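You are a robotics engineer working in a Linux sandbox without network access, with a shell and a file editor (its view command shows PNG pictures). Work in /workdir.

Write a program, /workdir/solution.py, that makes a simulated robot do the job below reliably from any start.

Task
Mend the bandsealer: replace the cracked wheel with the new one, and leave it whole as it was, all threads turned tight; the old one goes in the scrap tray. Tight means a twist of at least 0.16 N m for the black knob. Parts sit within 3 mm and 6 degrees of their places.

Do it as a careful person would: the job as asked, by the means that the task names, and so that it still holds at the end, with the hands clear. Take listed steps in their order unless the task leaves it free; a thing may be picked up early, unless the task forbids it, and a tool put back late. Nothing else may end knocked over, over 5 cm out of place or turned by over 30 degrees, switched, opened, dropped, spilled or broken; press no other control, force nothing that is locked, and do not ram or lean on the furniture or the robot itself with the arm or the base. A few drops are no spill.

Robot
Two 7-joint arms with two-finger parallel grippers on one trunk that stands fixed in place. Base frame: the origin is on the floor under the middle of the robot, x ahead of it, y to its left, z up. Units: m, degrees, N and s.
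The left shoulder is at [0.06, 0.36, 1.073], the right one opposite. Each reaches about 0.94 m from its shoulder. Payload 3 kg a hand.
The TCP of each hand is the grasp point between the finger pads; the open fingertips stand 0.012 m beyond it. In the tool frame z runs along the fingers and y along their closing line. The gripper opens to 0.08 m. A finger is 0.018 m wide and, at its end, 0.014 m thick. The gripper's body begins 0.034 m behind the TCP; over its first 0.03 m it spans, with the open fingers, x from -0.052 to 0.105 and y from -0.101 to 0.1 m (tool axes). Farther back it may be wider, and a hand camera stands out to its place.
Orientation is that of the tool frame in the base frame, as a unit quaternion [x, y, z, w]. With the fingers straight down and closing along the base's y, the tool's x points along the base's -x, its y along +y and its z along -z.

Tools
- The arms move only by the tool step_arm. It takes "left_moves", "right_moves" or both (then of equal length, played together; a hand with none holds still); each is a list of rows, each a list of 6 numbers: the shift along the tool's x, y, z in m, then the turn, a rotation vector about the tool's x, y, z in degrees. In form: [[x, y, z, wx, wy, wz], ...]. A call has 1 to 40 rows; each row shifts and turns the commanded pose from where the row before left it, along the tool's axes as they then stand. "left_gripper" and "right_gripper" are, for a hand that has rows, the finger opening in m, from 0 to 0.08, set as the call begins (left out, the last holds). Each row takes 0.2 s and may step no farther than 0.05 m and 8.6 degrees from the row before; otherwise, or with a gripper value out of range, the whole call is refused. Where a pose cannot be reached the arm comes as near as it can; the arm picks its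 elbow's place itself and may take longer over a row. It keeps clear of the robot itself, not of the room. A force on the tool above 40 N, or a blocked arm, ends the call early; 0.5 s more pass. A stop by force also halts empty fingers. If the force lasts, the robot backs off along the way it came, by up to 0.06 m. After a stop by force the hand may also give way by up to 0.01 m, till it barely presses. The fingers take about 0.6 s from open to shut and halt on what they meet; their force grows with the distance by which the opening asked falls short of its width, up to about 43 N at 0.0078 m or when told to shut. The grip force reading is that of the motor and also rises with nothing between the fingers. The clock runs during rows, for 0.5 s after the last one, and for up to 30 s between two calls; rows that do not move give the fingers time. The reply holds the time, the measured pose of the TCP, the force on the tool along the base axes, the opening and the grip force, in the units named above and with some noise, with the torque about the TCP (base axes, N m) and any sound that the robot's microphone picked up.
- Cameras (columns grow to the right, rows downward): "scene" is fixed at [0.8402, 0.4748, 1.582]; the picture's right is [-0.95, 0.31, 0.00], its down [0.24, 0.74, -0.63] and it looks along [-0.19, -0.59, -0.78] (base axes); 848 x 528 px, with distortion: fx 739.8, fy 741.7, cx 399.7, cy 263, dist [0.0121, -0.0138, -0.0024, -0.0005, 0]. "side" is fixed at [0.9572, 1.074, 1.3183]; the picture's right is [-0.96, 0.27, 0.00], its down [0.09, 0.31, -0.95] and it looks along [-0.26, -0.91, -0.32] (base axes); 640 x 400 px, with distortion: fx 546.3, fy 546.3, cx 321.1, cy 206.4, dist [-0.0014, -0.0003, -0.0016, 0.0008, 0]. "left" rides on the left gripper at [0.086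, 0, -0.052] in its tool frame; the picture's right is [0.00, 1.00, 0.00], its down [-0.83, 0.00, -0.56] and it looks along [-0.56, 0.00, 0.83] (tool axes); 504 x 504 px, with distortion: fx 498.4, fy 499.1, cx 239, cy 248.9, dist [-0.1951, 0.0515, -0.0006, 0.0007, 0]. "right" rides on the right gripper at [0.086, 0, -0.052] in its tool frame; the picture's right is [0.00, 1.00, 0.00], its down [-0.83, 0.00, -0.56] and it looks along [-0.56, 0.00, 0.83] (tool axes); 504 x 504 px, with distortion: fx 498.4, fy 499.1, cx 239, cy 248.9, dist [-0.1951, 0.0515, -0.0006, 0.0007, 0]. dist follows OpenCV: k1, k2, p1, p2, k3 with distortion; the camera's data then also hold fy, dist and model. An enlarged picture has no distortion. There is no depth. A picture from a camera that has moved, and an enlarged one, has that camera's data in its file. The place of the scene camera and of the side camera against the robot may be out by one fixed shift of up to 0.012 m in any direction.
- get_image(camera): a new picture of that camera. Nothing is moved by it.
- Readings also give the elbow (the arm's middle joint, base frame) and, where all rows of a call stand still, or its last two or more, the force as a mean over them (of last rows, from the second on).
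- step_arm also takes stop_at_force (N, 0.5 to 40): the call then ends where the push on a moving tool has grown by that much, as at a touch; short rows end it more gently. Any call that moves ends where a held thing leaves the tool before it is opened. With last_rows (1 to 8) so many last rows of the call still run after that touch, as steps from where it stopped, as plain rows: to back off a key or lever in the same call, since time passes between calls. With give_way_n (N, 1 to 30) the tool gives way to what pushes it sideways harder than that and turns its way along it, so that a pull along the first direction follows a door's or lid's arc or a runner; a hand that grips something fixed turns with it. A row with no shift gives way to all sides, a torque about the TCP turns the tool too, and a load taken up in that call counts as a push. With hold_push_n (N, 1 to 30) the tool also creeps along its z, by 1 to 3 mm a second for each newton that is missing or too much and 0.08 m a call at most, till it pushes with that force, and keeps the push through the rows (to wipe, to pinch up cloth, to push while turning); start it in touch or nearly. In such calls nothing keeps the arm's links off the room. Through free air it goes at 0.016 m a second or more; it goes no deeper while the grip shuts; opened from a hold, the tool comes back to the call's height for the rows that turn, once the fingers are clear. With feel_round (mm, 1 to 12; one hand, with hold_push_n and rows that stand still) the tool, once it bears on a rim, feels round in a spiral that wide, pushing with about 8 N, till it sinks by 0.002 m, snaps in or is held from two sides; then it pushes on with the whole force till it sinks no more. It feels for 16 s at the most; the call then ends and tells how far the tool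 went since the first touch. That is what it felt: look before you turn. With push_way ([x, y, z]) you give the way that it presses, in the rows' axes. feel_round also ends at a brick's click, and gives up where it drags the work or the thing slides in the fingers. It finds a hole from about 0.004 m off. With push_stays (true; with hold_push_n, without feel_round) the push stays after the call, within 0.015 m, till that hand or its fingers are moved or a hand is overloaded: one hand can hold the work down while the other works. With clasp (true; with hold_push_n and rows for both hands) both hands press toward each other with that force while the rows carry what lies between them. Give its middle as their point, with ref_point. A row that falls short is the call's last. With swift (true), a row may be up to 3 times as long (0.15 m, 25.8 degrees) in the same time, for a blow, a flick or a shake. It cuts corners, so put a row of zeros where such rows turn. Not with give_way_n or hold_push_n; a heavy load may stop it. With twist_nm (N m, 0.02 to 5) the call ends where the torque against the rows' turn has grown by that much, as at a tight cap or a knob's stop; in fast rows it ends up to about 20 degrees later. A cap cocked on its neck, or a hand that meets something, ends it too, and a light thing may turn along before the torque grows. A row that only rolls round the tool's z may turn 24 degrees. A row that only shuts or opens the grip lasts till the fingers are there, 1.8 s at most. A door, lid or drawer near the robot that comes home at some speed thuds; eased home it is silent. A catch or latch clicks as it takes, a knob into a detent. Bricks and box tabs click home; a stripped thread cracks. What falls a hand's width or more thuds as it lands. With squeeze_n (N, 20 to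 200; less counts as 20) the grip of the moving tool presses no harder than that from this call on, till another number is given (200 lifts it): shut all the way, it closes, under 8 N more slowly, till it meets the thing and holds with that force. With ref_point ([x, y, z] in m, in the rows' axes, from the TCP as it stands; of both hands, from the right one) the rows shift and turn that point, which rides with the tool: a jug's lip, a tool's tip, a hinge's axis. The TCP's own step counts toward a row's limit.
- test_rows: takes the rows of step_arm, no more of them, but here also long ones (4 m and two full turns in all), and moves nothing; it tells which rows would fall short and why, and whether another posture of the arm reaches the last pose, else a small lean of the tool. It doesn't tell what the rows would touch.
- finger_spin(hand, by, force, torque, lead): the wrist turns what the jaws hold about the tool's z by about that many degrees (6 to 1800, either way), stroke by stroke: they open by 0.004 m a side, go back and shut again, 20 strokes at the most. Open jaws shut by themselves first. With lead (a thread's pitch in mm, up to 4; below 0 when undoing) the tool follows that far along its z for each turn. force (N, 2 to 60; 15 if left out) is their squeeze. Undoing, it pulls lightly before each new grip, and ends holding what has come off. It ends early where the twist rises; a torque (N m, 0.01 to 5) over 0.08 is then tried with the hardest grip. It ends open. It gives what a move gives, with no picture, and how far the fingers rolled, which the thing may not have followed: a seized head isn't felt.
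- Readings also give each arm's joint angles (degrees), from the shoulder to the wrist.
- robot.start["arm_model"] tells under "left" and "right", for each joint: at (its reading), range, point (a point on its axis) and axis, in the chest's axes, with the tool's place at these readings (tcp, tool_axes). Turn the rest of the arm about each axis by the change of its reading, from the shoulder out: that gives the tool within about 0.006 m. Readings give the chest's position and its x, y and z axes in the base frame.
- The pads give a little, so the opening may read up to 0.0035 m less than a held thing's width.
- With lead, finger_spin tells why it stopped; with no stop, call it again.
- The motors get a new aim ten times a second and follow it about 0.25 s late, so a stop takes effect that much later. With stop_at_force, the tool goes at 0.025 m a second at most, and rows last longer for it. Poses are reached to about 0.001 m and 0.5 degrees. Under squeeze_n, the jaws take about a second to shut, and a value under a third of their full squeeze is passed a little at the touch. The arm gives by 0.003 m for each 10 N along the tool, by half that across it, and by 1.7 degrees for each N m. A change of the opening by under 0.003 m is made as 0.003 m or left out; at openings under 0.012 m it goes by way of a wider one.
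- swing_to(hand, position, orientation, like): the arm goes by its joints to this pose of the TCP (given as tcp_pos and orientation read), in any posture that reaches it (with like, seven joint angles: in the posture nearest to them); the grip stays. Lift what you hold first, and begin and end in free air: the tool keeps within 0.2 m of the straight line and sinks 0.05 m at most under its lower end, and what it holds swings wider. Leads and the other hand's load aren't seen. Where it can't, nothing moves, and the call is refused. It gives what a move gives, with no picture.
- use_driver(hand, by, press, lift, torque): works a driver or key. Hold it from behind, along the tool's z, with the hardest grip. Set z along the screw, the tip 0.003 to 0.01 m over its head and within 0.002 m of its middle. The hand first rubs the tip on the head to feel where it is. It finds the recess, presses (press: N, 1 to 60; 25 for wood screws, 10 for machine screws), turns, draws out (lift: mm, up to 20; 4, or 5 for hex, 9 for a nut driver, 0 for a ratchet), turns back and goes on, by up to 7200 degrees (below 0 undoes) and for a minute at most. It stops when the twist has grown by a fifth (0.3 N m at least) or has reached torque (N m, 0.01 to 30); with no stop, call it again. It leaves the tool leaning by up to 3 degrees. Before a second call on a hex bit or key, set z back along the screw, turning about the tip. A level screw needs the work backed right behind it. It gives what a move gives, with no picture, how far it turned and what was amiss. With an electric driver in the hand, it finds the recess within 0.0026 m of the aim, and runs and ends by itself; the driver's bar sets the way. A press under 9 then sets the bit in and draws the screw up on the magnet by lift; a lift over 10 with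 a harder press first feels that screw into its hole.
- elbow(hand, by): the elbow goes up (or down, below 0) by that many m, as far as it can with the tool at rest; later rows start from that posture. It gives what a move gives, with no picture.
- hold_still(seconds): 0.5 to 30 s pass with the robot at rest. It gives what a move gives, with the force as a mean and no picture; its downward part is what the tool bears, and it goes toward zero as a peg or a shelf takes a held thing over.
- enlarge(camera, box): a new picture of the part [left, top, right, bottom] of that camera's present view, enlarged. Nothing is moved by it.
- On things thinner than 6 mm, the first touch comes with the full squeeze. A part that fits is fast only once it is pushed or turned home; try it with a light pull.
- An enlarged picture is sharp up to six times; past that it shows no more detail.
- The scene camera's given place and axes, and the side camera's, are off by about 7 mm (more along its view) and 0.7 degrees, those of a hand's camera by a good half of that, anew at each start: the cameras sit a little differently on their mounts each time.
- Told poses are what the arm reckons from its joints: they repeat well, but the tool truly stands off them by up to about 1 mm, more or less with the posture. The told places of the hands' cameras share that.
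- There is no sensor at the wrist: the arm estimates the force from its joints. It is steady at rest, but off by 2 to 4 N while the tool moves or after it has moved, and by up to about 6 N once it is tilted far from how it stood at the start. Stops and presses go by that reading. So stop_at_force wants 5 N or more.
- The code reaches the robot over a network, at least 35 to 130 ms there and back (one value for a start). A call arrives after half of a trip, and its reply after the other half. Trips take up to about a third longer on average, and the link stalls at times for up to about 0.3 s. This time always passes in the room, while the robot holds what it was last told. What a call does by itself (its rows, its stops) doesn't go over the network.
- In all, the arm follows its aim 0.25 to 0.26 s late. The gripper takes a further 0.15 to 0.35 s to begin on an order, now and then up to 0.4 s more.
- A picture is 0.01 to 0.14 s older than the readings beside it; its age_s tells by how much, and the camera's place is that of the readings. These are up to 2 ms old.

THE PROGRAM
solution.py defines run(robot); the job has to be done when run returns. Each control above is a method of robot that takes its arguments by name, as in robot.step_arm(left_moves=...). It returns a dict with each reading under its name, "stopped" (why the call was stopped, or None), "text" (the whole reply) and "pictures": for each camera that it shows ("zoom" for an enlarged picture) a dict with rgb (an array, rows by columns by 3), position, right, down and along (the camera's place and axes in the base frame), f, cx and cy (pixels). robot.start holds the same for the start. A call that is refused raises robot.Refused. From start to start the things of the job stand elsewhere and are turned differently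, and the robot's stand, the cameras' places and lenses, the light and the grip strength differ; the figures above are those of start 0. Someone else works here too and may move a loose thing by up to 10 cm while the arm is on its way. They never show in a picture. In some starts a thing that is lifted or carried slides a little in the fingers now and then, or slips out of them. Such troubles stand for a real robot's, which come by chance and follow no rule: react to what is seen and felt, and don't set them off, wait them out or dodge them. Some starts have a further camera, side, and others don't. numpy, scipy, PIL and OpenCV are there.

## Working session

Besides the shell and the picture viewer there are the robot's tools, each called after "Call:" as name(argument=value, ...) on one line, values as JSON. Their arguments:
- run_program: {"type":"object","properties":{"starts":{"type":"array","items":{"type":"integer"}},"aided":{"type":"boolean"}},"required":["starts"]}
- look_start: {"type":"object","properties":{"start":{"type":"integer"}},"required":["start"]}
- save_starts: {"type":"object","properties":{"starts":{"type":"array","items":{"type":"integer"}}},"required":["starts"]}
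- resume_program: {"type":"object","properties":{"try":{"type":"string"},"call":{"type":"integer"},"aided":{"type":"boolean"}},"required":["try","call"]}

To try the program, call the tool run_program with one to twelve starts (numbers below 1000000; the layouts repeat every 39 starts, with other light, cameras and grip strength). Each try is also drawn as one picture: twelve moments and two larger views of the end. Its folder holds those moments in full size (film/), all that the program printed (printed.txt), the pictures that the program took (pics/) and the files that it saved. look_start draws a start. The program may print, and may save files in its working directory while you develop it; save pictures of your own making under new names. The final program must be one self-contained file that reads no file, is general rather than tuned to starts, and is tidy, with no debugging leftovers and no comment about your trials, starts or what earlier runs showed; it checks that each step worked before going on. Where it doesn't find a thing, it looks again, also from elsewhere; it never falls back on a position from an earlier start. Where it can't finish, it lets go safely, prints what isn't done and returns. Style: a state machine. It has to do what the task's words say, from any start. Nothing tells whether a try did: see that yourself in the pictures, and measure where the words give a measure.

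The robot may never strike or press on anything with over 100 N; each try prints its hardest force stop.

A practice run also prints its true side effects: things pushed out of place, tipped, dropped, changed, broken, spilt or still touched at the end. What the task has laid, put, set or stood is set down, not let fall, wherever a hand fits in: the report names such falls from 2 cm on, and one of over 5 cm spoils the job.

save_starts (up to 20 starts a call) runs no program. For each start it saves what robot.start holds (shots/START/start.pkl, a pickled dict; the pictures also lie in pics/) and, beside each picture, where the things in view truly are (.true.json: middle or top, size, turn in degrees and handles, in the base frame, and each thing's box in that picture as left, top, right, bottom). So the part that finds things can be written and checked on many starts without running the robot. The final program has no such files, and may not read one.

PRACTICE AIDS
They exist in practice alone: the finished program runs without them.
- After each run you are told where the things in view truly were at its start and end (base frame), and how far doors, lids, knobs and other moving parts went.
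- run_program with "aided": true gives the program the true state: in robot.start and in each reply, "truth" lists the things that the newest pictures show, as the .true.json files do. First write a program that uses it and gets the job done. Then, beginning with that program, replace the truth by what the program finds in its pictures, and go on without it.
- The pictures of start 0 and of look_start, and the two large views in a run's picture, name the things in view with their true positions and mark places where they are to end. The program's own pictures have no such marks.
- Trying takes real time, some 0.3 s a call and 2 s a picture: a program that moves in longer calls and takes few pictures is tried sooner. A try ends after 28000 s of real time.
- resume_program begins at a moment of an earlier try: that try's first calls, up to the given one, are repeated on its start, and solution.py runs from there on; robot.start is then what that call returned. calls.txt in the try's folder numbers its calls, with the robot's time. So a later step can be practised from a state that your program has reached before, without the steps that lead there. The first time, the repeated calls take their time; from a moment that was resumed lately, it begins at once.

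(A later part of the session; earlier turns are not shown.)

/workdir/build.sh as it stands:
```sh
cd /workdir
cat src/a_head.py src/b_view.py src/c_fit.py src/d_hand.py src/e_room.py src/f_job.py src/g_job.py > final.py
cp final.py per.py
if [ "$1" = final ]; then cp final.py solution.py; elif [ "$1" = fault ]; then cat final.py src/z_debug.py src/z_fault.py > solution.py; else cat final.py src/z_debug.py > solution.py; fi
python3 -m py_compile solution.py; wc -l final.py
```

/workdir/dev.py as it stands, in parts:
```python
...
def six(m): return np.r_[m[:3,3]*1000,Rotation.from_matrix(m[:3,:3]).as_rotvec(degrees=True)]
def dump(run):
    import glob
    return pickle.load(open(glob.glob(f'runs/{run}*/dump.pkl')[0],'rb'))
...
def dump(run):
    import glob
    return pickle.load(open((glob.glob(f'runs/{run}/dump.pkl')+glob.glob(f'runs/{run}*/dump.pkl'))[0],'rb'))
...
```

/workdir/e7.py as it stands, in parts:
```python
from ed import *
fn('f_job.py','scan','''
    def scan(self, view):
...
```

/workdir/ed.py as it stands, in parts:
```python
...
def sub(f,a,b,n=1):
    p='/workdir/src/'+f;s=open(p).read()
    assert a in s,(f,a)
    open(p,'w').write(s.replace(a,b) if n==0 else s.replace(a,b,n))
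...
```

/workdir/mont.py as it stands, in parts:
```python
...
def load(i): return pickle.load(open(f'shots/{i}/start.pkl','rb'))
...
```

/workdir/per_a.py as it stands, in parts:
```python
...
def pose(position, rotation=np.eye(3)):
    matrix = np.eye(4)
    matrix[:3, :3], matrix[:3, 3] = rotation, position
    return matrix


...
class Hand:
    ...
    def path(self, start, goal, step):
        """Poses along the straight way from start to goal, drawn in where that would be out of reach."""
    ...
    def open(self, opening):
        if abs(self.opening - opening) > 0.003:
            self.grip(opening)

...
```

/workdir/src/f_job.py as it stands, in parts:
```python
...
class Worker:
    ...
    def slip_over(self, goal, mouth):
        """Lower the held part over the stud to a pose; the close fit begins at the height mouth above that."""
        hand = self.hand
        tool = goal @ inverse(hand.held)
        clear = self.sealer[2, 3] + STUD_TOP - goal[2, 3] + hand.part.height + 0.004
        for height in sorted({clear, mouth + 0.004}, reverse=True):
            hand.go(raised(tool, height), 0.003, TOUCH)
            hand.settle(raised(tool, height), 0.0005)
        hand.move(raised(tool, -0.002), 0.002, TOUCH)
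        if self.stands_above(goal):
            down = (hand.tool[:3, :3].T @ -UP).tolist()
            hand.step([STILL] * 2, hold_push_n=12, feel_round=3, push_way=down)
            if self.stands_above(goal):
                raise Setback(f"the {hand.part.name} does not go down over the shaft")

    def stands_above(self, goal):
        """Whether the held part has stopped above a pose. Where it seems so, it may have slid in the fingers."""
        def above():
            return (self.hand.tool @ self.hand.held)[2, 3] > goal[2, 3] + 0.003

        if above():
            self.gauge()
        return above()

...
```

```bash
cd /workdir; export OMP_NUM_THREADS=1; python3 - <<'E'
from dev import *
D=dump('034_start402')
print(six(D['sealer']))
for s in D['shots']:
    if s['n'] in (107,113,117,119,121) or (s['state']=='FIT_NEW' and s['n']>130):
        t=s['truth']['new wheel'];print(s['n'],s['tool'][:3,3]*1000,t['centre'],t['yaw'],t['tilt'],None if s['held'] is None else six(s['tool']@s['held']))
E
grep -n "cracked wheel" runs/034_start402/log.txt | head -4 | cut -c1-200; grep "^11[68] " runs/034_start402/log.txt | cut -c1-700; grep -h "l_round" runs/0[23][0-9]_*/log.txt | grep -o "(.*hand): .*" | sed 's/[0-9.]\+/N/g; s/left\|right//' | cut -c1-150 | sort | uniq -c
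```

```text
[ 586.75  133.73  835.19   -0.     -0.   -135.35]
107 [799.7 189.9 761.7] [0.8, 0.19, 0.752] 44.0 0 None
113 [588.6 133.8 882.8] [0.589, 0.134, 0.873] 136.0 0 [588.7  132.91 885.11   0.41   0.08 135.25]
117 [586.9 134.5 838.2] [0.588, 0.134, 0.828] 135.0 0 [587.24 133.62 840.44  -0.04   0.18 134.95]
119 [586.9 134.2 837.6] [0.587, 0.134, 0.827] 135.0 1 [587.22 133.37 839.84   1.38   0.99 134.63]
121 [587.5 134.2 876.4] [0.588, 0.134, 0.866] 135.0 1 [587.83 133.39 878.65   1.38   0.99 134.64]
150 [511.8 215.1 821.8] [0.516, 0.205, 0.752] 175.0 0 None
153 [515.8 205.8 762.3] [0.516, 0.205, 0.752] 175.0 0 None
159 [586.3 134.3 883.1] [0.588, 0.134, 0.873] -134.0 0 [ 587.79  133.86  885.31   -0.34    0.   -134.64]
165 [575.  137.  893.4] [0.588, 0.134, 0.824] -135.0 0 None
99:   plan cracked wheel left yaw(sealer) 120 lean -5 off [-0.0, 0.0, -2.0] gap 11 strain 0.0 None
104:   measure cracked wheel share 0.90 d 0.14 moved [-0.2, 0.3, 0.6, -0.4, -0.6, 0.0] tilt 0.7 err [-1.0, -0.4, -0.2] yaw -0.3 truetilt 0
108:   measure cracked wheel share 0.92 d 0.10 moved [-0.3, 0.5, 0.3, -0.7, -0.5, 0.6] tilt 0.8 err [-0.4, -0.4, 0.0] yaw 0.3 truetilt 0
117:   measure cracked wheel share 0.89 d 0.10 moved [0.0, -0.1, 0.0, -0.6, -0.5, -0.6] tilt 0.7 err [-0.6, -0.6, 0.4] yaw -0.7 truetilt 0
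116 step l 17 t_force=8.0 t 371.3 [0.5869, 0.1345, 0.8382] yaw -75.3 lean 5.0 F [0.7, -0.8, 0.9] Mz -0.05 w 0.0513 q7 -61.4 E [0.247, 0.274, 1.326] stopped in row 16 (left hand): the force on the tool changed by as much as was asked; the commanded pose now lies on the row's line, as far along as the tool got 
118 step l 2 _push_n=12 l_round=3 ush_way=[0.08675697683026132, 0.0012344122937060983, 0.9962287403992932] t 378.4 [0.5869, 0.1342, 0.8376] yaw -75.6 lean 5.0 F [-0.3, -0.6, 3.0] Mz -0.06 w 0.0513 q7 -61.9 E [0.2491, 0.275, 1.3249] stopped in row 2 (left hand): it sank and bears again, or is held from two sides; the commanded pose is now the measured one ['the left tool went since the first touch: [-0.0001, -0.0005, -0.0008]']
     22 ( hand): it sank and bears again, or is held from two sides; the commanded pose is now the measured one ['the left tool went since the first touch: [-
      4 ( hand): it sank and bears again, or is held from two sides; the commanded pose is now the measured one ['the left tool went since the first touch: [N
     10 ( hand): it sank and bears again, or is held from two sides; the commanded pose is now the measured one ['the right tool went since the first touch: [
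```

```bash
cd /workdir; cat > /tmp/e.py <<'E'
import sys; sys.path.insert(0,'/workdir')
from ed import *
sub('f_job.py','''        if self.stands_above(goal):
            down =''','''        if self.stands_above(goal, 0.003):
            down =''')
sub('f_job.py','''            if self.stands_above(goal):
''','''            if self.stands_above(goal, max(0.003, mouth / 3)):
''')
sub('f_job.py','''    def stands_above(self, goal):
        """Whether the held part has stopped above a pose. Where it seems so, it may have slid in the fingers."""''','''    def stands_above(self, goal, height):
        """Whether the held part has stopped so high over a pose. If it seems so, it may have slid in the fingers."""''')
sub('f_job.py','goal[2, 3] + 0.003\n\n        if above','goal[2, 3] + height\n\n        if above')
E
python3 /tmp/e.py; for i in $(seq 56); do [ -s /tmp/k0.log -a -s /tmp/k1.log ] && break; sleep 10; done; cat /tmp/k?.log; python3 -c "
import pickle
for i in (0,1):
    o=pickle.load(open(f'/tmp/k{i}.pkl','rb'));print(len(o),o[-1][:2])"
```

```text
Traceback (most recent call last):
  File "/workdir/t53.py", line 23, in <module>
    for i,(name,n,v,D,c,tilt) in enumerate(cases()):
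                                 ~~~~~~~~~^^^^^^^^^
  File "/workdir/t53.py", line 16, in cases
    if s['held'] is not None or 'black knob' not in s['truth'] or D['sealer'] is None: continue
                                                                  ~^^^^^^^^^^
KeyError: 'sealer'
Traceback (most recent call last):
  File "/workdir/t53.py", line 23, in <module>
    for i,(name,n,v,D,c,tilt) in enumerate(cases()):
                                 ~~~~~~~~~^^^^^^^^^
  File "/workdir/t53.py", line 16, in cases
    if s['held'] is not None or 'black knob' not in s['truth'] or D['sealer'] is None: continue
                                                                  ~^^^^^^^^^^
KeyError: 'sealer'
944 ('025_start235', 83)
955 ('025_start235', 86)
```

```bash
cd /workdir; python3 - <<'E'
import pickle,numpy as np,collections
o=pickle.load(open('/tmp/k0.pkl','rb'))+pickle.load(open('/tmp/k1.pkl','rb'))
A=np.array([x[2:] for x in o],float);err,d,r,sh,lik,tilt,tt,fi,s1,s2=A.T
key=[(x[0],x[1]) for x in o]
true=err<0.02;false=err>0.045
print(len(A),true.sum(),false.sum())
share=np.where(lik>0,r/np.maximum(lik,1e-6),sh)
V={'now':np.clip((s1-fi)/.7,0,1),'.5':np.clip((s1-fi)/.5,0,1),'wide':np.clip((s2-fi)/.7,0,1),'both':np.clip((np.maximum(s1,s2)-fi)/.7,0,1),'rel':np.clip((s1-fi)/np.clip(-fi*.7,.3,2),0,1),'sqrt':np.sqrt(np.clip((s1-fi)/.7,0,1))}
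for k,v in V.items():
    R=np.nan_to_num(share*v);bt=collections.defaultdict(float);bf=collections.defaultdict(float)
    for kk,x,t,f in zip(key,R,true,false):
        if t: bt[kk]=max(bt[kk],x)
        if f: bf[kk]=max(bf[kk],x)
    bt=np.array(list(bt.values()));bf=np.array(list(bf.values()))
    print(k,'true n',len(bt),'>.2 %.2f >.4 %.2f >.65 %.2f'%((bt>.2).mean(),(bt>.4).mean(),(bt>.65).mean()),'| false n',len(bf),'>.2 %.3f >.4 %.3f >.65 %.3f'%((bf>.2).mean(),(bf>.4).mean(),(bf>.65).mean()))
E
```

```text
1899 965 861
now true n 277 >.2 0.91 >.4 0.57 >.65 0.19 | false n 313 >.2 0.335 >.4 0.089 >.65 0.016
.5 true n 277 >.2 0.96 >.4 0.82 >.65 0.46 | false n 313 >.2 0.409 >.4 0.201 >.65 0.051
wide true n 277 >.2 0.97 >.4 0.62 >.65 0.30 | false n 313 >.2 0.457 >.4 0.204 >.65 0.048
both true n 277 >.2 0.97 >.4 0.65 >.65 0.31 | false n 313 >.2 0.457 >.4 0.204 >.65 0.048
rel true n 277 >.2 0.96 >.4 0.81 >.65 0.43 | false n 313 >.2 0.511 >.4 0.192 >.65 0.035
sqrt true n 277 >.2 0.99 >.4 0.88 >.65 0.39 | false n 313 >.2 0.610 >.4 0.185 >.65 0.042
```

```bash
cd /workdir && sh build.sh final && awk 'length>120' final.py; cmp final.py solution.py && wc -l solution.py && diff final_v7.py solution.py
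```

```text
1592 final.py
1592 solution.py
190a191,194
>     def shows(self, points, margin):
>         """Whether points lie inside the picture, by a margin that is a share of its size."""
>         return (abs(self.project(points) / self.size - 0.5) < 0.5 - margin).all(-1)
> 
614c618,621
<         """Its pose near a guess or near any of some other poses, and a rating of that: 1 at best."""
---
>         """Its pose near a guess or near any of some other poses, and a rating of that: 1 at best.
> 
>         It is taken to be turned like the guess unless the view shows the middle of its face.
>         """
630c637,638
<         turned, face_seen = yaw_of(inverse(guess) @ found), not side_on(apply(inverse(found), view.camera[:3, 3]))
---
>         turned = yaw_of(inverse(guess) @ found)
>         face_seen = view.shows(found[:3, 3], 0.03) and not side_on(apply(inverse(found), view.camera[:3, 3]))
816a825
>         self.margin = 2  # the cells by which those things are taken to be wider
833,834c842
<         shown = (abs(view.project(self.points) / view.size - 0.5) < 0.35).all(1)
<         self.points = self.points[~(near & shown)]
---
>         self.points = self.points[~(near & view.shows(self.points, 0.15))]
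843c851
<         return cv2.dilate(heights, cv2.getStructuringElement(cv2.MORPH_ELLIPSE, (5, 5)))
---
>         return cv2.dilate(heights, cv2.getStructuringElement(cv2.MORPH_ELLIPSE, (2 * self.margin + 1,) * 2))
1186c1194
<         """For a part on which there is no grip: draw it clear if it lies on its rim, and map its place anew."""
---
>         """For a part on which there is no grip: draw it clear if it lies on its rim, and map its place more tightly."""
1192a1201
>         self.room.margin = max(self.room.margin - 1, 0)
1337c1346
<         if self.stands_above(goal):
---
>         if self.stands_above(goal, 0.003):
1340c1349
<             if self.stands_above(goal):
---
>             if self.stands_above(goal, max(0.003, mouth / 3)):
1343,1344c1352,1353
<     def stands_above(self, goal):
<         """Whether the held part has stopped above a pose. Where it seems so, it may have slid in the fingers."""
---
>     def stands_above(self, goal, height):
>         """Whether the held part has stopped so high over a pose. If it seems so, it may have slid in the fingers."""
1346c1355
<             return (self.hand.tool @ self.hand.held)[2, 3] > goal[2, 3] + 0.003
---
>             return (self.hand.tool @ self.hand.held)[2, 3] > goal[2, 3] + height
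```

Call:
run_program(starts=[507,508,509,510,511,512,513,514,515,516,517,518])

```text
start 507: the program ran to its end; ended at 584 s after 168 calls; force stops 0; side effects: none; picture: runs/035_start507/film.png
truly, at the start (base frame, m): new wheel middle [0.626, 0.067, 0.752], turned 29.0 degrees; black knob middle [0.729, 0.063, 0.846], turned -135.0 degrees; cracked wheel middle [0.729, 0.063, 0.824], turned -135.0 degrees; band scrap top [0.645, -0.113, 0.744], turned -126.0 degrees; scrap tray middle [0.645, -0.113, 0.755], turned -126.0 degrees
truly, at the end (base frame, m): new wheel middle [0.729, 0.063, 0.824], turned 45.0 degrees; black knob middle [0.729, 0.063, 0.846], turned -68.0 degrees; cracked wheel middle [0.649, -0.106, 0.756], turned 134.0 degrees; band scrap top [0.645, -0.113, 0.744], turned -126.0 degrees
The new wheel is on, the knob is tight, and the cracked wheel lies in the scrap tray.

start 508: the program ran to its end; ended at 602 s after 170 calls; force stops 0; side effects: none; picture: runs/035_start508/film.png
truly, at the start (base frame, m): new wheel middle [0.706, 0.311, 0.752], turned -22.0 degrees; black knob middle [0.552, 0.169, 0.846], turned -135.0 degrees; cracked wheel middle [0.552, 0.169, 0.824], turned -135.0 degrees; band scrap top [0.481, -0.012, 0.744], turned -125.0 degrees; band sealer leaflet middle [0.768, -0.076, 0.873], turned -131.0 degrees; scrap tray middle [0.481, -0.012, 0.755], turned -125.0 degrees
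truly, at the end (base frame, m): new wheel middle [0.552, 0.169, 0.824], turned 43.0 degrees; black knob middle [0.552, 0.169, 0.846], turned -48.0 degrees; cracked wheel middle [0.479, -0.013, 0.756], turned 147.0 degrees; band scrap top [0.481, -0.012, 0.744], turned -125.0 degrees
The new wheel is on, the knob is tight, and the cracked wheel lies in the scrap tray.

start 509: the program ran to its end; ended at 601 s after 170 calls; force stops 0; side effects: none; picture: runs/035_start509/film.png
truly, at the start (base frame, m): new wheel middle [0.813, -0.384, 0.752], turned 31.0 degrees; black knob middle [0.66, -0.171, 0.846], turned 180.0 degrees; cracked wheel middle [0.66, -0.171, 0.824], turned -180.0 degrees; band scrap top [0.481, -0.346, 0.744], turned -148.0 degrees; scrap tray middle [0.481, -0.346, 0.755], turned -148.0 degrees; band sealer leaflet middle [0.717, -0.567, 0.873], turned 178.0 degrees
truly, at the end (base frame, m): new wheel middle [0.66, -0.171, 0.824], turned -91.0 degrees; black knob middle [0.66, -0.171, 0.846], turned -48.0 degrees; cracked wheel middle [0.483, -0.348, 0.756], turned -117.0 degrees; band scrap top [0.482, -0.346, 0.744], turned -148.0 degrees; scrap tray middle [0.482, -0.346, 0.755], turned -148.0 degrees
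The new wheel is on, the knob is tight, and the cracked wheel lies in the scrap tray.

start 510: the program ran to its end; ended at 673 s after 204 calls; force stops 0; side effects: none; picture: runs/035_start510/film.png
truly, at the start (base frame, m): new wheel middle [0.525, -0.489, 0.752], turned 71.0 degrees; black knob middle [0.51, -0.321, 0.846], turned 180.0 degrees; cracked wheel middle [0.51, -0.321, 0.824], turned -180.0 degrees; band scrap top [0.365, -0.472, 0.744], turned -155.0 degrees; scrap tray middle [0.365, -0.472, 0.755], turned -155.0 degrees
truly, at the end (base frame, m): new wheel middle [0.51, -0.321, 0.824], turned 90.0 degrees; black knob middle [0.51, -0.321, 0.846], turned -128.0 degrees; cracked wheel middle [0.366, -0.472, 0.756], turned -126.0 degrees; band scrap top [0.365, -0.472, 0.744], turned -155.0 degrees; scrap tray middle [0.365, -0.472, 0.755], turned -155.0 degrees
Could not put the new wheel on the shaft: the right hand stopped 13 mm short.
The new wheel is on, the knob is tight, and the cracked wheel lies in the scrap tray.

start 511: the program ran to its end; ended at 642 s after 214 calls; force stops 0; side effects: none; picture: runs/035_start511/film.png
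truly, at the start (base frame, m): new wheel middle [0.798, 0.31, 0.752], turned 10.0 degrees; black knob middle [0.623, 0.099, 0.846], turned -135.0 degrees; cracked wheel middle [0.623, 0.099, 0.824], turned -135.0 degrees; band scrap top [0.578, -0.162, 0.744], turned -154.0 degrees; scrap tray middle [0.578, -0.162, 0.755], turned -154.0 degrees
truly, at the end (base frame, m): new wheel middle [0.623, 0.098, 0.824], turned 46.0 degrees; black knob middle [0.623, 0.099, 0.846], turned -121.0 degrees; cracked wheel middle [0.577, -0.163, 0.756], turned -123.0 degrees; band scrap top [0.578, -0.162, 0.744], turned -154.0 degrees
Could not pull the cracked wheel off: the cracked wheel slipped out of the fingers.
Could not put the new wheel on the shaft: the new wheel slipped out of the fingers.
The new wheel is on, the knob is tight, and the cracked wheel lies in the scrap tray.

start 512: the program ran to its end; ended at 618 s after 168 calls; force stops 0; side effects: none; picture: runs/035_start512/film.png
truly, at the start (base frame, m): new wheel middle [0.788, 0.189, 0.752], turned 156.0 degrees; black knob middle [0.588, 0.134, 0.846], turned -135.0 degrees; cracked wheel middle [0.588, 0.134, 0.824], turned -135.0 degrees; band scrap top [0.527, -0.044, 0.744], turned -139.0 degrees; band sealer leaflet middle [0.815, -0.087, 0.873], turned -133.0 degrees; scrap tray middle [0.527, -0.044, 0.755], turned -139.0 degrees
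truly, at the end (base frame, m): new wheel middle [0.588, 0.134, 0.824], turned -133.0 degrees; black knob middle [0.588, 0.134, 0.846], turned 132.0 degrees; cracked wheel middle [0.527, -0.046, 0.756], turned 132.0 degrees; band scrap top [0.527, -0.045, 0.744], turned -139.0 degrees
The new wheel is on, the knob is tight, and the cracked wheel lies in the scrap tray.

start 513: the program ran to its end; ended at 623 s after 180 calls; force stops 0; side effects: none; picture: runs/035_start513/film.png
truly, at the start (base frame, m): new wheel middle [0.732, 0.06, 0.752], turned -65.0 degrees; black knob middle [0.588, 0.134, 0.846], turned -135.0 degrees; cracked wheel middle [0.588, 0.134, 0.824], turned -135.0 degrees; band scrap top [0.531, -0.112, 0.744], turned -128.0 degrees; scrap tray middle [0.531, -0.112, 0.755], turned -128.0 degrees; band sealer leaflet middle [0.821, -0.14, 0.873], turned -128.0 degrees
truly, at the end (base frame, m): new wheel middle [0.587, 0.133, 0.824], turned 135.0 degrees; black knob middle [0.588, 0.134, 0.846], turned -58.0 degrees; cracked wheel middle [0.532, -0.109, 0.756], turned 141.0 degrees; band scrap top [0.532, -0.112, 0.744], turned -128.0 degrees
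The new wheel is on, the knob is tight, and the cracked wheel lies in the scrap tray.

start 514: the program ran to its end; ended at 651 s after 196 calls; force stops 0; side effects: none; picture: runs/035_start514/film.png
truly, at the start (base frame, m): new wheel middle [0.902, 0.192, 0.752], turned -62.0 degrees; black knob middle [0.588, 0.134, 0.846], turned -135.0 degrees; cracked wheel middle [0.588, 0.134, 0.824], turned -135.0 degrees; band scrap top [0.548, -0.109, 0.744], turned -117.0 degrees; scrap tray middle [0.548, -0.109, 0.755], turned -117.0 degrees; band sealer leaflet middle [0.95, -0.051, 0.873], turned -130.0 degrees
truly, at the end (base frame, m): new wheel middle [0.588, 0.134, 0.824], turned -45.0 degrees; black knob middle [0.588, 0.134, 0.846], turned -14.0 degrees; cracked wheel middle [0.549, -0.115, 0.756], turned 153.0 degrees; band scrap top [0.548, -0.109, 0.744], turned -117.0 degrees
The new wheel is on, the knob is tight, and the cracked wheel lies in the scrap tray.

start 515: the program ran to its end; ended at 591 s after 172 calls; force stops 0; side effects: none; picture: runs/035_start515/film.png
truly, at the start (base frame, m): new wheel middle [0.839, 0.169, 0.752], turned 145.0 degrees; black knob middle [0.588, 0.134, 0.846], turned -135.0 degrees; cracked wheel middle [0.588, 0.134, 0.824], turned -135.0 degrees; band scrap top [0.471, -0.05, 0.744], turned -116.0 degrees; band sealer leaflet middle [0.767, -0.143, 0.873], turned -138.0 degrees; scrap tray middle [0.471, -0.05, 0.755], turned -116.0 degrees
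truly, at the end (base frame, m): new wheel middle [0.588, 0.134, 0.824], turned 135.0 degrees; black knob middle [0.588, 0.134, 0.846], turned -156.0 degrees; cracked wheel middle [0.473, -0.052, 0.756], turned 103.0 degrees; band scrap top [0.471, -0.051, 0.744], turned -116.0 degrees
The new wheel is on, the knob is tight, and the cracked wheel lies in the scrap tray.

start 516: the program ran to its end; ended at 620 s after 169 calls; force stops 0; side effects: none; picture: runs/035_start516/film.png
truly, at the start (base frame, m): new wheel middle [0.801, 0.331, 0.752], turned -161.0 degrees; black knob middle [0.552, 0.24, 0.846], turned -135.0 degrees; cracked wheel middle [0.552, 0.24, 0.824], turned -135.0 degrees; band scrap top [0.489, 0.01, 0.744], turned -143.0 degrees; scrap tray middle [0.489, 0.01, 0.755], turned -143.0 degrees; band sealer leaflet middle [0.868, 0.058, 0.873], turned -143.0 degrees
truly, at the end (base frame, m): new wheel middle [0.552, 0.24, 0.824], turned -45.0 degrees; black knob middle [0.552, 0.24, 0.846], turned -8.0 degrees; cracked wheel middle [0.487, 0.008, 0.756], turned -114.0 degrees; band scrap top [0.489, 0.009, 0.744], turned -143.0 degrees
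The new wheel is on, the knob is tight, and the cracked wheel lies in the scrap tray.

start 517: the program ran to its end; ended at 631 s after 189 calls; force stops 0; side effects: none; picture: runs/035_start517/film.png
truly, at the start (base frame, m): new wheel middle [0.942, 0.271, 0.752], turned -172.0 degrees; black knob middle [0.658, 0.063, 0.846], turned -135.0 degrees; cracked wheel middle [0.658, 0.063, 0.824], turned -135.0 degrees; band scrap top [0.598, -0.185, 0.744], turned -136.0 degrees; scrap tray middle [0.598, -0.185, 0.755], turned -136.0 degrees
truly, at the end (base frame, m): new wheel middle [0.659, 0.063, 0.824], turned -135.0 degrees; black knob middle [0.658, 0.063, 0.846], turned -93.0 degrees; cracked wheel middle [0.6, -0.187, 0.756], turned 74.0 degrees; band scrap top [0.598, -0.186, 0.744], turned -136.0 degrees
The new wheel is on, the knob is tight, and the cracked wheel lies in the scrap tray.

start 518: the program ran to its end; ended at 601 s after 178 calls; force stops 0; side effects: none; picture: runs/035_start518/film.png
truly, at the start (base frame, m): new wheel middle [0.885, 0.278, 0.752], turned 20.0 degrees; black knob middle [0.623, 0.169, 0.846], turned -135.0 degrees; cracked wheel middle [0.623, 0.169, 0.824], turned -135.0 degrees; band scrap top [0.53, -0.024, 0.744], turned -141.0 degrees; scrap tray middle [0.53, -0.024, 0.755], turned -141.0 degrees; band sealer leaflet middle [0.87, -0.116, 0.873], turned -143.0 degrees
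truly, at the end (base frame, m): new wheel middle [0.623, 0.169, 0.824], turned -44.0 degrees; black knob middle [0.623, 0.169, 0.846], turned -27.0 degrees; cracked wheel middle [0.53, -0.025, 0.756], turned 139.0 degrees; band scrap top [0.53, -0.024, 0.744], turned -141.0 degrees
The new wheel is on, the knob is tight, and the cracked wheel lies in the scrap tray.
```

View /workdir/runs/035_start511/film.png

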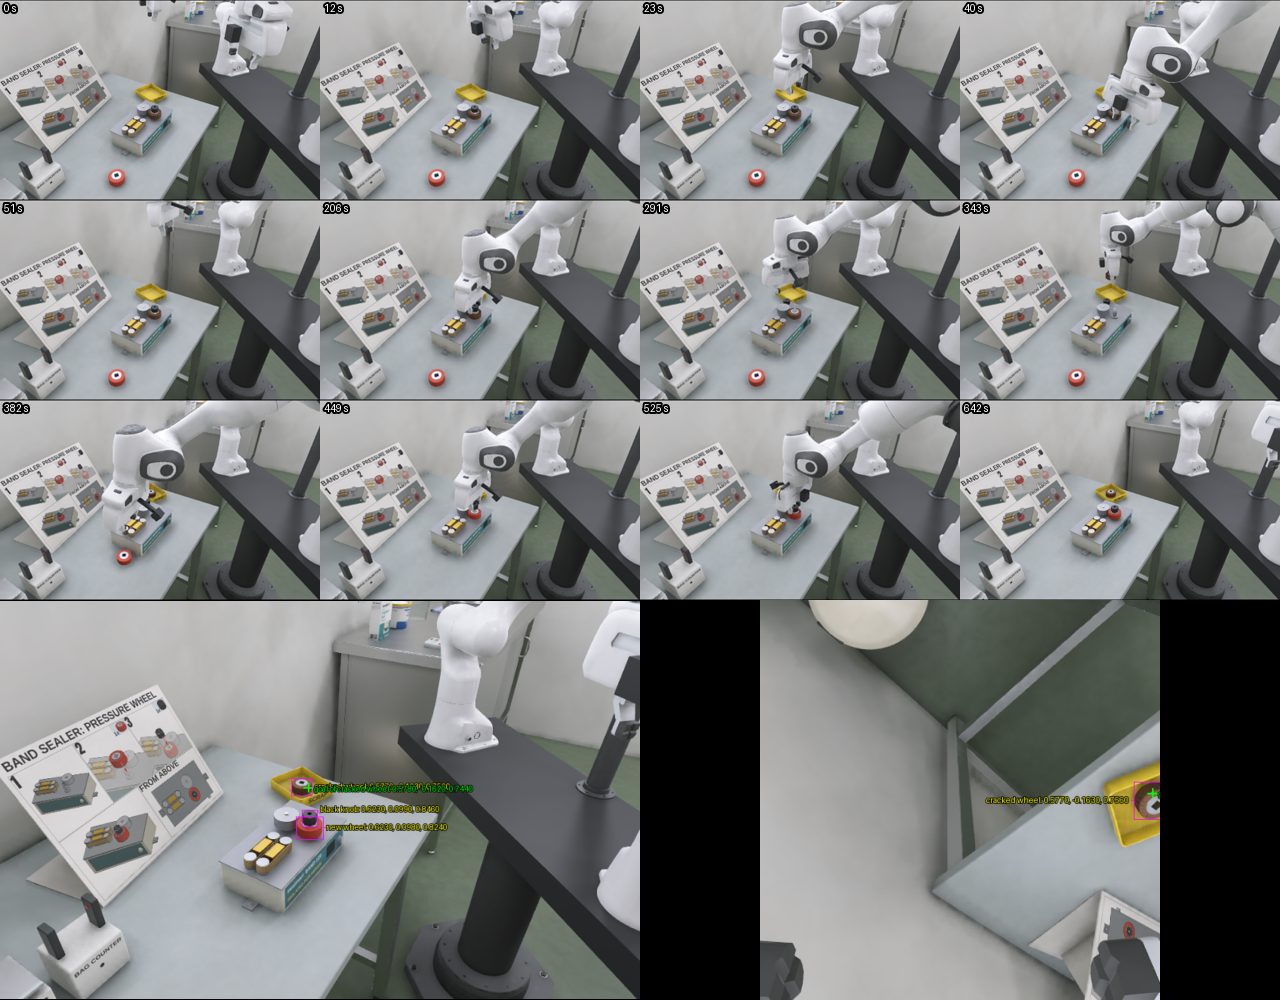

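```bash
cd /workdir && cat runs/035_start510/printed.txt && sed -n 1,400p runs/035_start510/calls.txt | cut -c1-170 | sed -n 95,150p
```

```text
Could not put the new wheel on the shaft: the right hand stopped 13 mm short.
The new wheel is on, the knob is tight, and the cracked wheel lies in the scrap tray.
95 322.1 s step_arm
96 323.2 s step_arm
97 323.3 s get_image
98 323.8 s get_image
99 325.4 s step_arm
100 327.5 s step_arm
101 329.0 s step_arm
102 330.3 s step_arm
103 332.1 s step_arm
104 332.2 s get_image
105 334.3 s step_arm
106 336.1 s step_arm
107 338.6 s step_arm
108 340.6 s step_arm
109 341.8 s step_arm
110 342.0 s get_image
111 343.3 s step_arm
112 345.2 s step_arm
113 346.6 s step_arm
114 349.2 s step_arm
115 351.1 s step_arm
116 352.4 s step_arm
117 354.8 s step_arm
118 357.3 s step_arm
119 358.9 s elbow
120 361.0 s step_arm
121 361.1 s get_image
122 364.5 s step_arm
123 364.7 s get_image
124 367.6 s step_arm
125 367.7 s get_image
126 370.7 s step_arm
127 370.9 s get_image
128 373.9 s step_arm
129 374.0 s get_image
130 376.1 s step_arm
131 376.2 s get_image
132 377.4 s step_arm
133 377.6 s get_image
134 381.9 s step_arm
135 382.8 s step_arm
136 382.9 s get_image
137 384.3 s step_arm
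138 384.5 s get_image
139 385.7 s step_arm
140 385.8 s get_image
141 389.6 s step_arm
142 392.1 s step_arm
143 393.4 s step_arm
144 393.5 s get_image
145 395.0 s step_arm
146 397.2 s step_arm
147 398.3 s step_arm
148 398.4 s get_image
149 400.7 s step_arm
150 402.2 s step_arm
```

Call:
run_program(starts=[519,520,521,522,523,524,525,526,527,528,529,530])

```text
start 519: the program ran to its end; ended at 639 s after 170 calls; force stops 0; side effects: none; picture: runs/036_start519/film.png
truly, at the start (base frame, m): new wheel middle [0.8, 0.19, 0.752], turned 44.0 degrees; black knob middle [0.588, 0.134, 0.846], turned -135.0 degrees; cracked wheel middle [0.588, 0.134, 0.824], turned -135.0 degrees; band scrap top [0.481, -0.067, 0.744], turned -127.0 degrees; band sealer leaflet middle [0.796, -0.09, 0.873], turned -135.0 degrees; scrap tray middle [0.481, -0.067, 0.755], turned -127.0 degrees
truly, at the end (base frame, m): new wheel middle [0.588, 0.134, 0.824], turned 135.0 degrees; black knob middle [0.588, 0.134, 0.846], turned -44.0 degrees; cracked wheel middle [0.481, -0.065, 0.756], turned 154.0 degrees; band scrap top [0.481, -0.067, 0.744], turned -127.0 degrees
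The new wheel is on, the knob is tight, and the cracked wheel lies in the scrap tray.

start 520: the program ran to its end; ended at 628 s after 181 calls; force stops 0; side effects: none; picture: runs/036_start520/film.png
truly, at the start (base frame, m): new wheel middle [0.805, 0.312, 0.752], turned -116.0 degrees; black knob middle [0.588, 0.204, 0.846], turned -135.0 degrees; cracked wheel middle [0.588, 0.204, 0.824], turned -135.0 degrees; band scrap top [0.53, 0.017, 0.744], turned -134.0 degrees; scrap tray middle [0.53, 0.017, 0.755], turned -134.0 degrees; band sealer leaflet middle [0.901, 0.005, 0.873], turned -127.0 degrees
truly, at the end (base frame, m): new wheel middle [0.588, 0.205, 0.824], turned -45.0 degrees; black knob middle [0.588, 0.204, 0.846], turned -152.0 degrees; cracked wheel middle [0.534, 0.016, 0.756], turned 76.0 degrees; band scrap top [0.53, 0.017, 0.744], turned -134.0 degrees
The new wheel is on, the knob is tight, and the cracked wheel lies in the scrap tray.

start 521: the program ran to its end; ended at 615 s after 170 calls; force stops 0; side effects: none; picture: runs/036_start521/film.png
truly, at the start (base frame, m): new wheel middle [0.667, 0.162, 0.752], turned -74.0 degrees; black knob middle [0.658, 0.063, 0.846], turned -135.0 degrees; cracked wheel middle [0.658, 0.063, 0.824], turned -135.0 degrees; band scrap top [0.552, -0.116, 0.744], turned -105.0 degrees; scrap tray middle [0.552, -0.116, 0.755], turned -105.0 degrees
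truly, at the end (base frame, m): new wheel middle [0.658, 0.063, 0.824], turned -44.0 degrees; black knob middle [0.658, 0.063, 0.846], turned -68.0 degrees; cracked wheel middle [0.554, -0.116, 0.756], turned 175.0 degrees; band scrap top [0.552, -0.116, 0.744], turned -105.0 degrees
The new wheel is on, the knob is tight, and the cracked wheel lies in the scrap tray.

start 522: the program ran to its end; ended at 619 s after 179 calls; force stops 0; side effects: none; picture: runs/036_start522/film.png
truly, at the start (base frame, m): new wheel middle [0.792, 0.251, 0.752], turned -76.0 degrees; black knob middle [0.552, 0.24, 0.846], turned -135.0 degrees; cracked wheel middle [0.552, 0.24, 0.824], turned -135.0 degrees; band scrap top [0.554, 0.016, 0.744], turned -99.0 degrees; scrap tray middle [0.554, 0.016, 0.755], turned -99.0 degrees; band sealer leaflet middle [0.773, -0.076, 0.873], turned -136.0 degrees
truly, at the end (base frame, m): new wheel middle [0.552, 0.24, 0.824], turned -45.0 degrees; black knob middle [0.552, 0.24, 0.846], turned -13.0 degrees; cracked wheel middle [0.554, 0.016, 0.756], turned 171.0 degrees; band scrap top [0.554, 0.016, 0.744], turned -99.0 degrees
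The new wheel is on, the knob is tight, and the cracked wheel lies in the scrap tray.

start 523: the program ran to its end; ended at 616 s after 171 calls; force stops 0; side effects: none; picture: runs/036_start523/film.png
truly, at the start (base frame, m): new wheel middle [0.791, 0.314, 0.752], turned 71.0 degrees; black knob middle [0.588, 0.204, 0.846], turned -135.0 degrees; cracked wheel middle [0.588, 0.204, 0.824], turned -135.0 degrees; band scrap top [0.52, 0.014, 0.744], turned -119.0 degrees; band sealer leaflet middle [0.793, -0.067, 0.873], turned -137.0 degrees; scrap tray middle [0.52, 0.014, 0.755], turned -119.0 degrees
truly, at the end (base frame, m): new wheel middle [0.588, 0.204, 0.824], turned 135.0 degrees; black knob middle [0.588, 0.204, 0.846], turned -73.0 degrees; cracked wheel middle [0.521, 0.016, 0.756], turned 160.0 degrees; band scrap top [0.52, 0.013, 0.744], turned -119.0 degrees
The new wheel is on, the knob is tight, and the cracked wheel lies in the scrap tray.

start 524: the program ran to its end; ended at 603 s after 162 calls; force stops 0; side effects: none; picture: runs/036_start524/film.png
truly, at the start (base frame, m): new wheel middle [0.806, 0.232, 0.752], turned 142.0 degrees; black knob middle [0.588, 0.205, 0.846], turned -135.0 degrees; cracked wheel middle [0.588, 0.205, 0.824], turned -135.0 degrees; band scrap top [0.495, 0.02, 0.744], turned -109.0 degrees; scrap tray middle [0.495, 0.02, 0.755], turned -109.0 degrees
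truly, at the end (base frame, m): new wheel middle [0.587, 0.205, 0.824], turned 136.0 degrees; black knob middle [0.588, 0.205, 0.846], turned -43.0 degrees; cracked wheel middle [0.493, 0.02, 0.756], turned 162.0 degrees; band scrap top [0.495, 0.02, 0.744], turned -109.0 degrees
The new wheel is on, the knob is tight, and the cracked wheel lies in the scrap tray.

start 525: the program ran to its end; ended at 672 s after 194 calls; force stops 0; side effects: none; picture: runs/036_start525/film.png
truly, at the start (base frame, m): new wheel middle [0.782, 0.296, 0.752], turned -126.0 degrees; black knob middle [0.552, 0.24, 0.846], turned -135.0 degrees; cracked wheel middle [0.552, 0.24, 0.824], turned -135.0 degrees; band scrap top [0.478, 0.077, 0.744], turned -129.0 degrees; scrap tray middle [0.478, 0.077, 0.755], turned -129.0 degrees
truly, at the end (base frame, m): new wheel middle [0.552, 0.24, 0.824], turned 135.0 degrees; black knob middle [0.552, 0.24, 0.846], turned 16.0 degrees; cracked wheel middle [0.479, 0.078, 0.756], turned 141.0 degrees; band scrap top [0.478, 0.077, 0.744], turned -129.0 degrees
Could not put the new wheel on the shaft: the new wheel slipped out of the fingers.
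The new wheel is on, the knob is tight, and the cracked wheel lies in the scrap tray.

start 526: the program ran to its end; ended at 574 s after 159 calls; force stops 0; side effects: none; picture: runs/036_start526/film.png
truly, at the start (base frame, m): new wheel middle [0.663, -0.505, 0.752], turned -82.0 degrees; black knob middle [0.61, -0.321, 0.846], turned 180.0 degrees; cracked wheel middle [0.61, -0.321, 0.824], turned -180.0 degrees; band scrap top [0.398, -0.447, 0.744], turned -172.0 degrees; scrap tray middle [0.398, -0.447, 0.755], turned -172.0 degrees; band sealer leaflet middle [0.6, -0.715, 0.873], turned 178.0 degrees
truly, at the end (base frame, m): new wheel middle [0.61, -0.321, 0.824], turned 90.0 degrees; black knob middle [0.61, -0.321, 0.846], turned 53.0 degrees; cracked wheel middle [0.399, -0.448, 0.756], turned -81.0 degrees; band scrap top [0.398, -0.447, 0.744], turned -172.0 degrees; scrap tray middle [0.398, -0.447, 0.755], turned -172.0 degrees
The new wheel is on, the knob is tight, and the cracked wheel lies in the scrap tray.

start 527: the program ran to its end; ended at 645 s after 193 calls; force stops 0; side effects: none; picture: runs/036_start527/film.png
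truly, at the start (base frame, m): new wheel middle [0.817, 0.096, 0.752], turned -97.0 degrees; black knob middle [0.721, -0.19, 0.846], turned -90.0 degrees; cracked wheel middle [0.721, -0.19, 0.824], turned -90.0 degrees; band scrap top [0.799, -0.39, 0.744], turned -69.0 degrees; scrap tray middle [0.799, -0.39, 0.755], turned -69.0 degrees
truly, at the end (base frame, m): new wheel middle [0.721, -0.19, 0.824], turned 90.0 degrees; black knob middle [0.721, -0.19, 0.846], turned 123.0 degrees; cracked wheel middle [0.797, -0.389, 0.756], turned -39.0 degrees; band scrap top [0.799, -0.39, 0.744], turned -69.0 degrees
The new wheel is on, the knob is tight, and the cracked wheel lies in the scrap tray.

start 528: the program ran to its end; ended at 579 s after 163 calls; force stops 0; side effects: none; picture: runs/036_start528/film.png
truly, at the start (base frame, m): new wheel middle [0.834, -0.368, 0.752], turned -75.0 degrees; black knob middle [0.56, -0.171, 0.846], turned 180.0 degrees; cracked wheel middle [0.56, -0.171, 0.824], turned 180.0 degrees; band scrap top [0.368, -0.24, 0.744], turned 160.0 degrees; band sealer leaflet middle [0.517, -0.536, 0.873], turned -173.0 degrees; scrap tray middle [0.368, -0.24, 0.755], turned 160.0 degrees
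truly, at the end (base frame, m): new wheel middle [0.56, -0.171, 0.824], turned 180.0 degrees; black knob middle [0.56, -0.171, 0.846], turned 32.0 degrees; cracked wheel middle [0.365, -0.244, 0.756], turned -101.0 degrees; band scrap top [0.368, -0.24, 0.744], turned 160.0 degrees; band sealer leaflet middle [0.517, -0.536, 0.873], turned -173.0 degrees
The new wheel is on, the knob is tight, and the cracked wheel lies in the scrap tray.

start 529: the program ran to its end; ended at 614 s after 177 calls; force stops 0; side effects: none; picture: runs/036_start529/film.png
truly, at the start (base frame, m): new wheel middle [0.832, 0.284, 0.752], turned 43.0 degrees; black knob middle [0.588, 0.134, 0.846], turned -135.0 degrees; cracked wheel middle [0.588, 0.134, 0.824], turned -135.0 degrees; band scrap top [0.489, -0.002, 0.744], turned -126.0 degrees; scrap tray middle [0.489, -0.002, 0.755], turned -126.0 degrees
truly, at the end (base frame, m): new wheel middle [0.587, 0.134, 0.824], turned 45.0 degrees; black knob middle [0.588, 0.134, 0.846], turned -25.0 degrees; cracked wheel middle [0.488, -0.005, 0.756], turned -96.0 degrees; band scrap top [0.489, -0.002, 0.744], turned -126.0 degrees
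The new wheel is on, the knob is tight, and the cracked wheel lies in the scrap tray.

start 530: the program ran to its end; ended at 646 s after 170 calls; force stops 0; side effects: none; picture: runs/036_start530/film.png
truly, at the start (base frame, m): new wheel middle [0.897, 0.281, 0.752], turned 176.0 degrees; black knob middle [0.623, 0.098, 0.846], turned -135.0 degrees; cracked wheel middle [0.623, 0.098, 0.824], turned -135.0 degrees; band scrap top [0.508, -0.044, 0.744], turned -108.0 degrees; scrap tray middle [0.508, -0.044, 0.755], turned -108.0 degrees
truly, at the end (base frame, m): new wheel middle [0.623, 0.099, 0.824], turned 135.0 degrees; black knob middle [0.623, 0.098, 0.846], turned 88.0 degrees; cracked wheel middle [0.508, -0.046, 0.756], turned 102.0 degrees; band scrap top [0.508, -0.045, 0.744], turned -108.0 degrees
The new wheel is on, the knob is tight, and the cracked wheel lies in the scrap tray.
```

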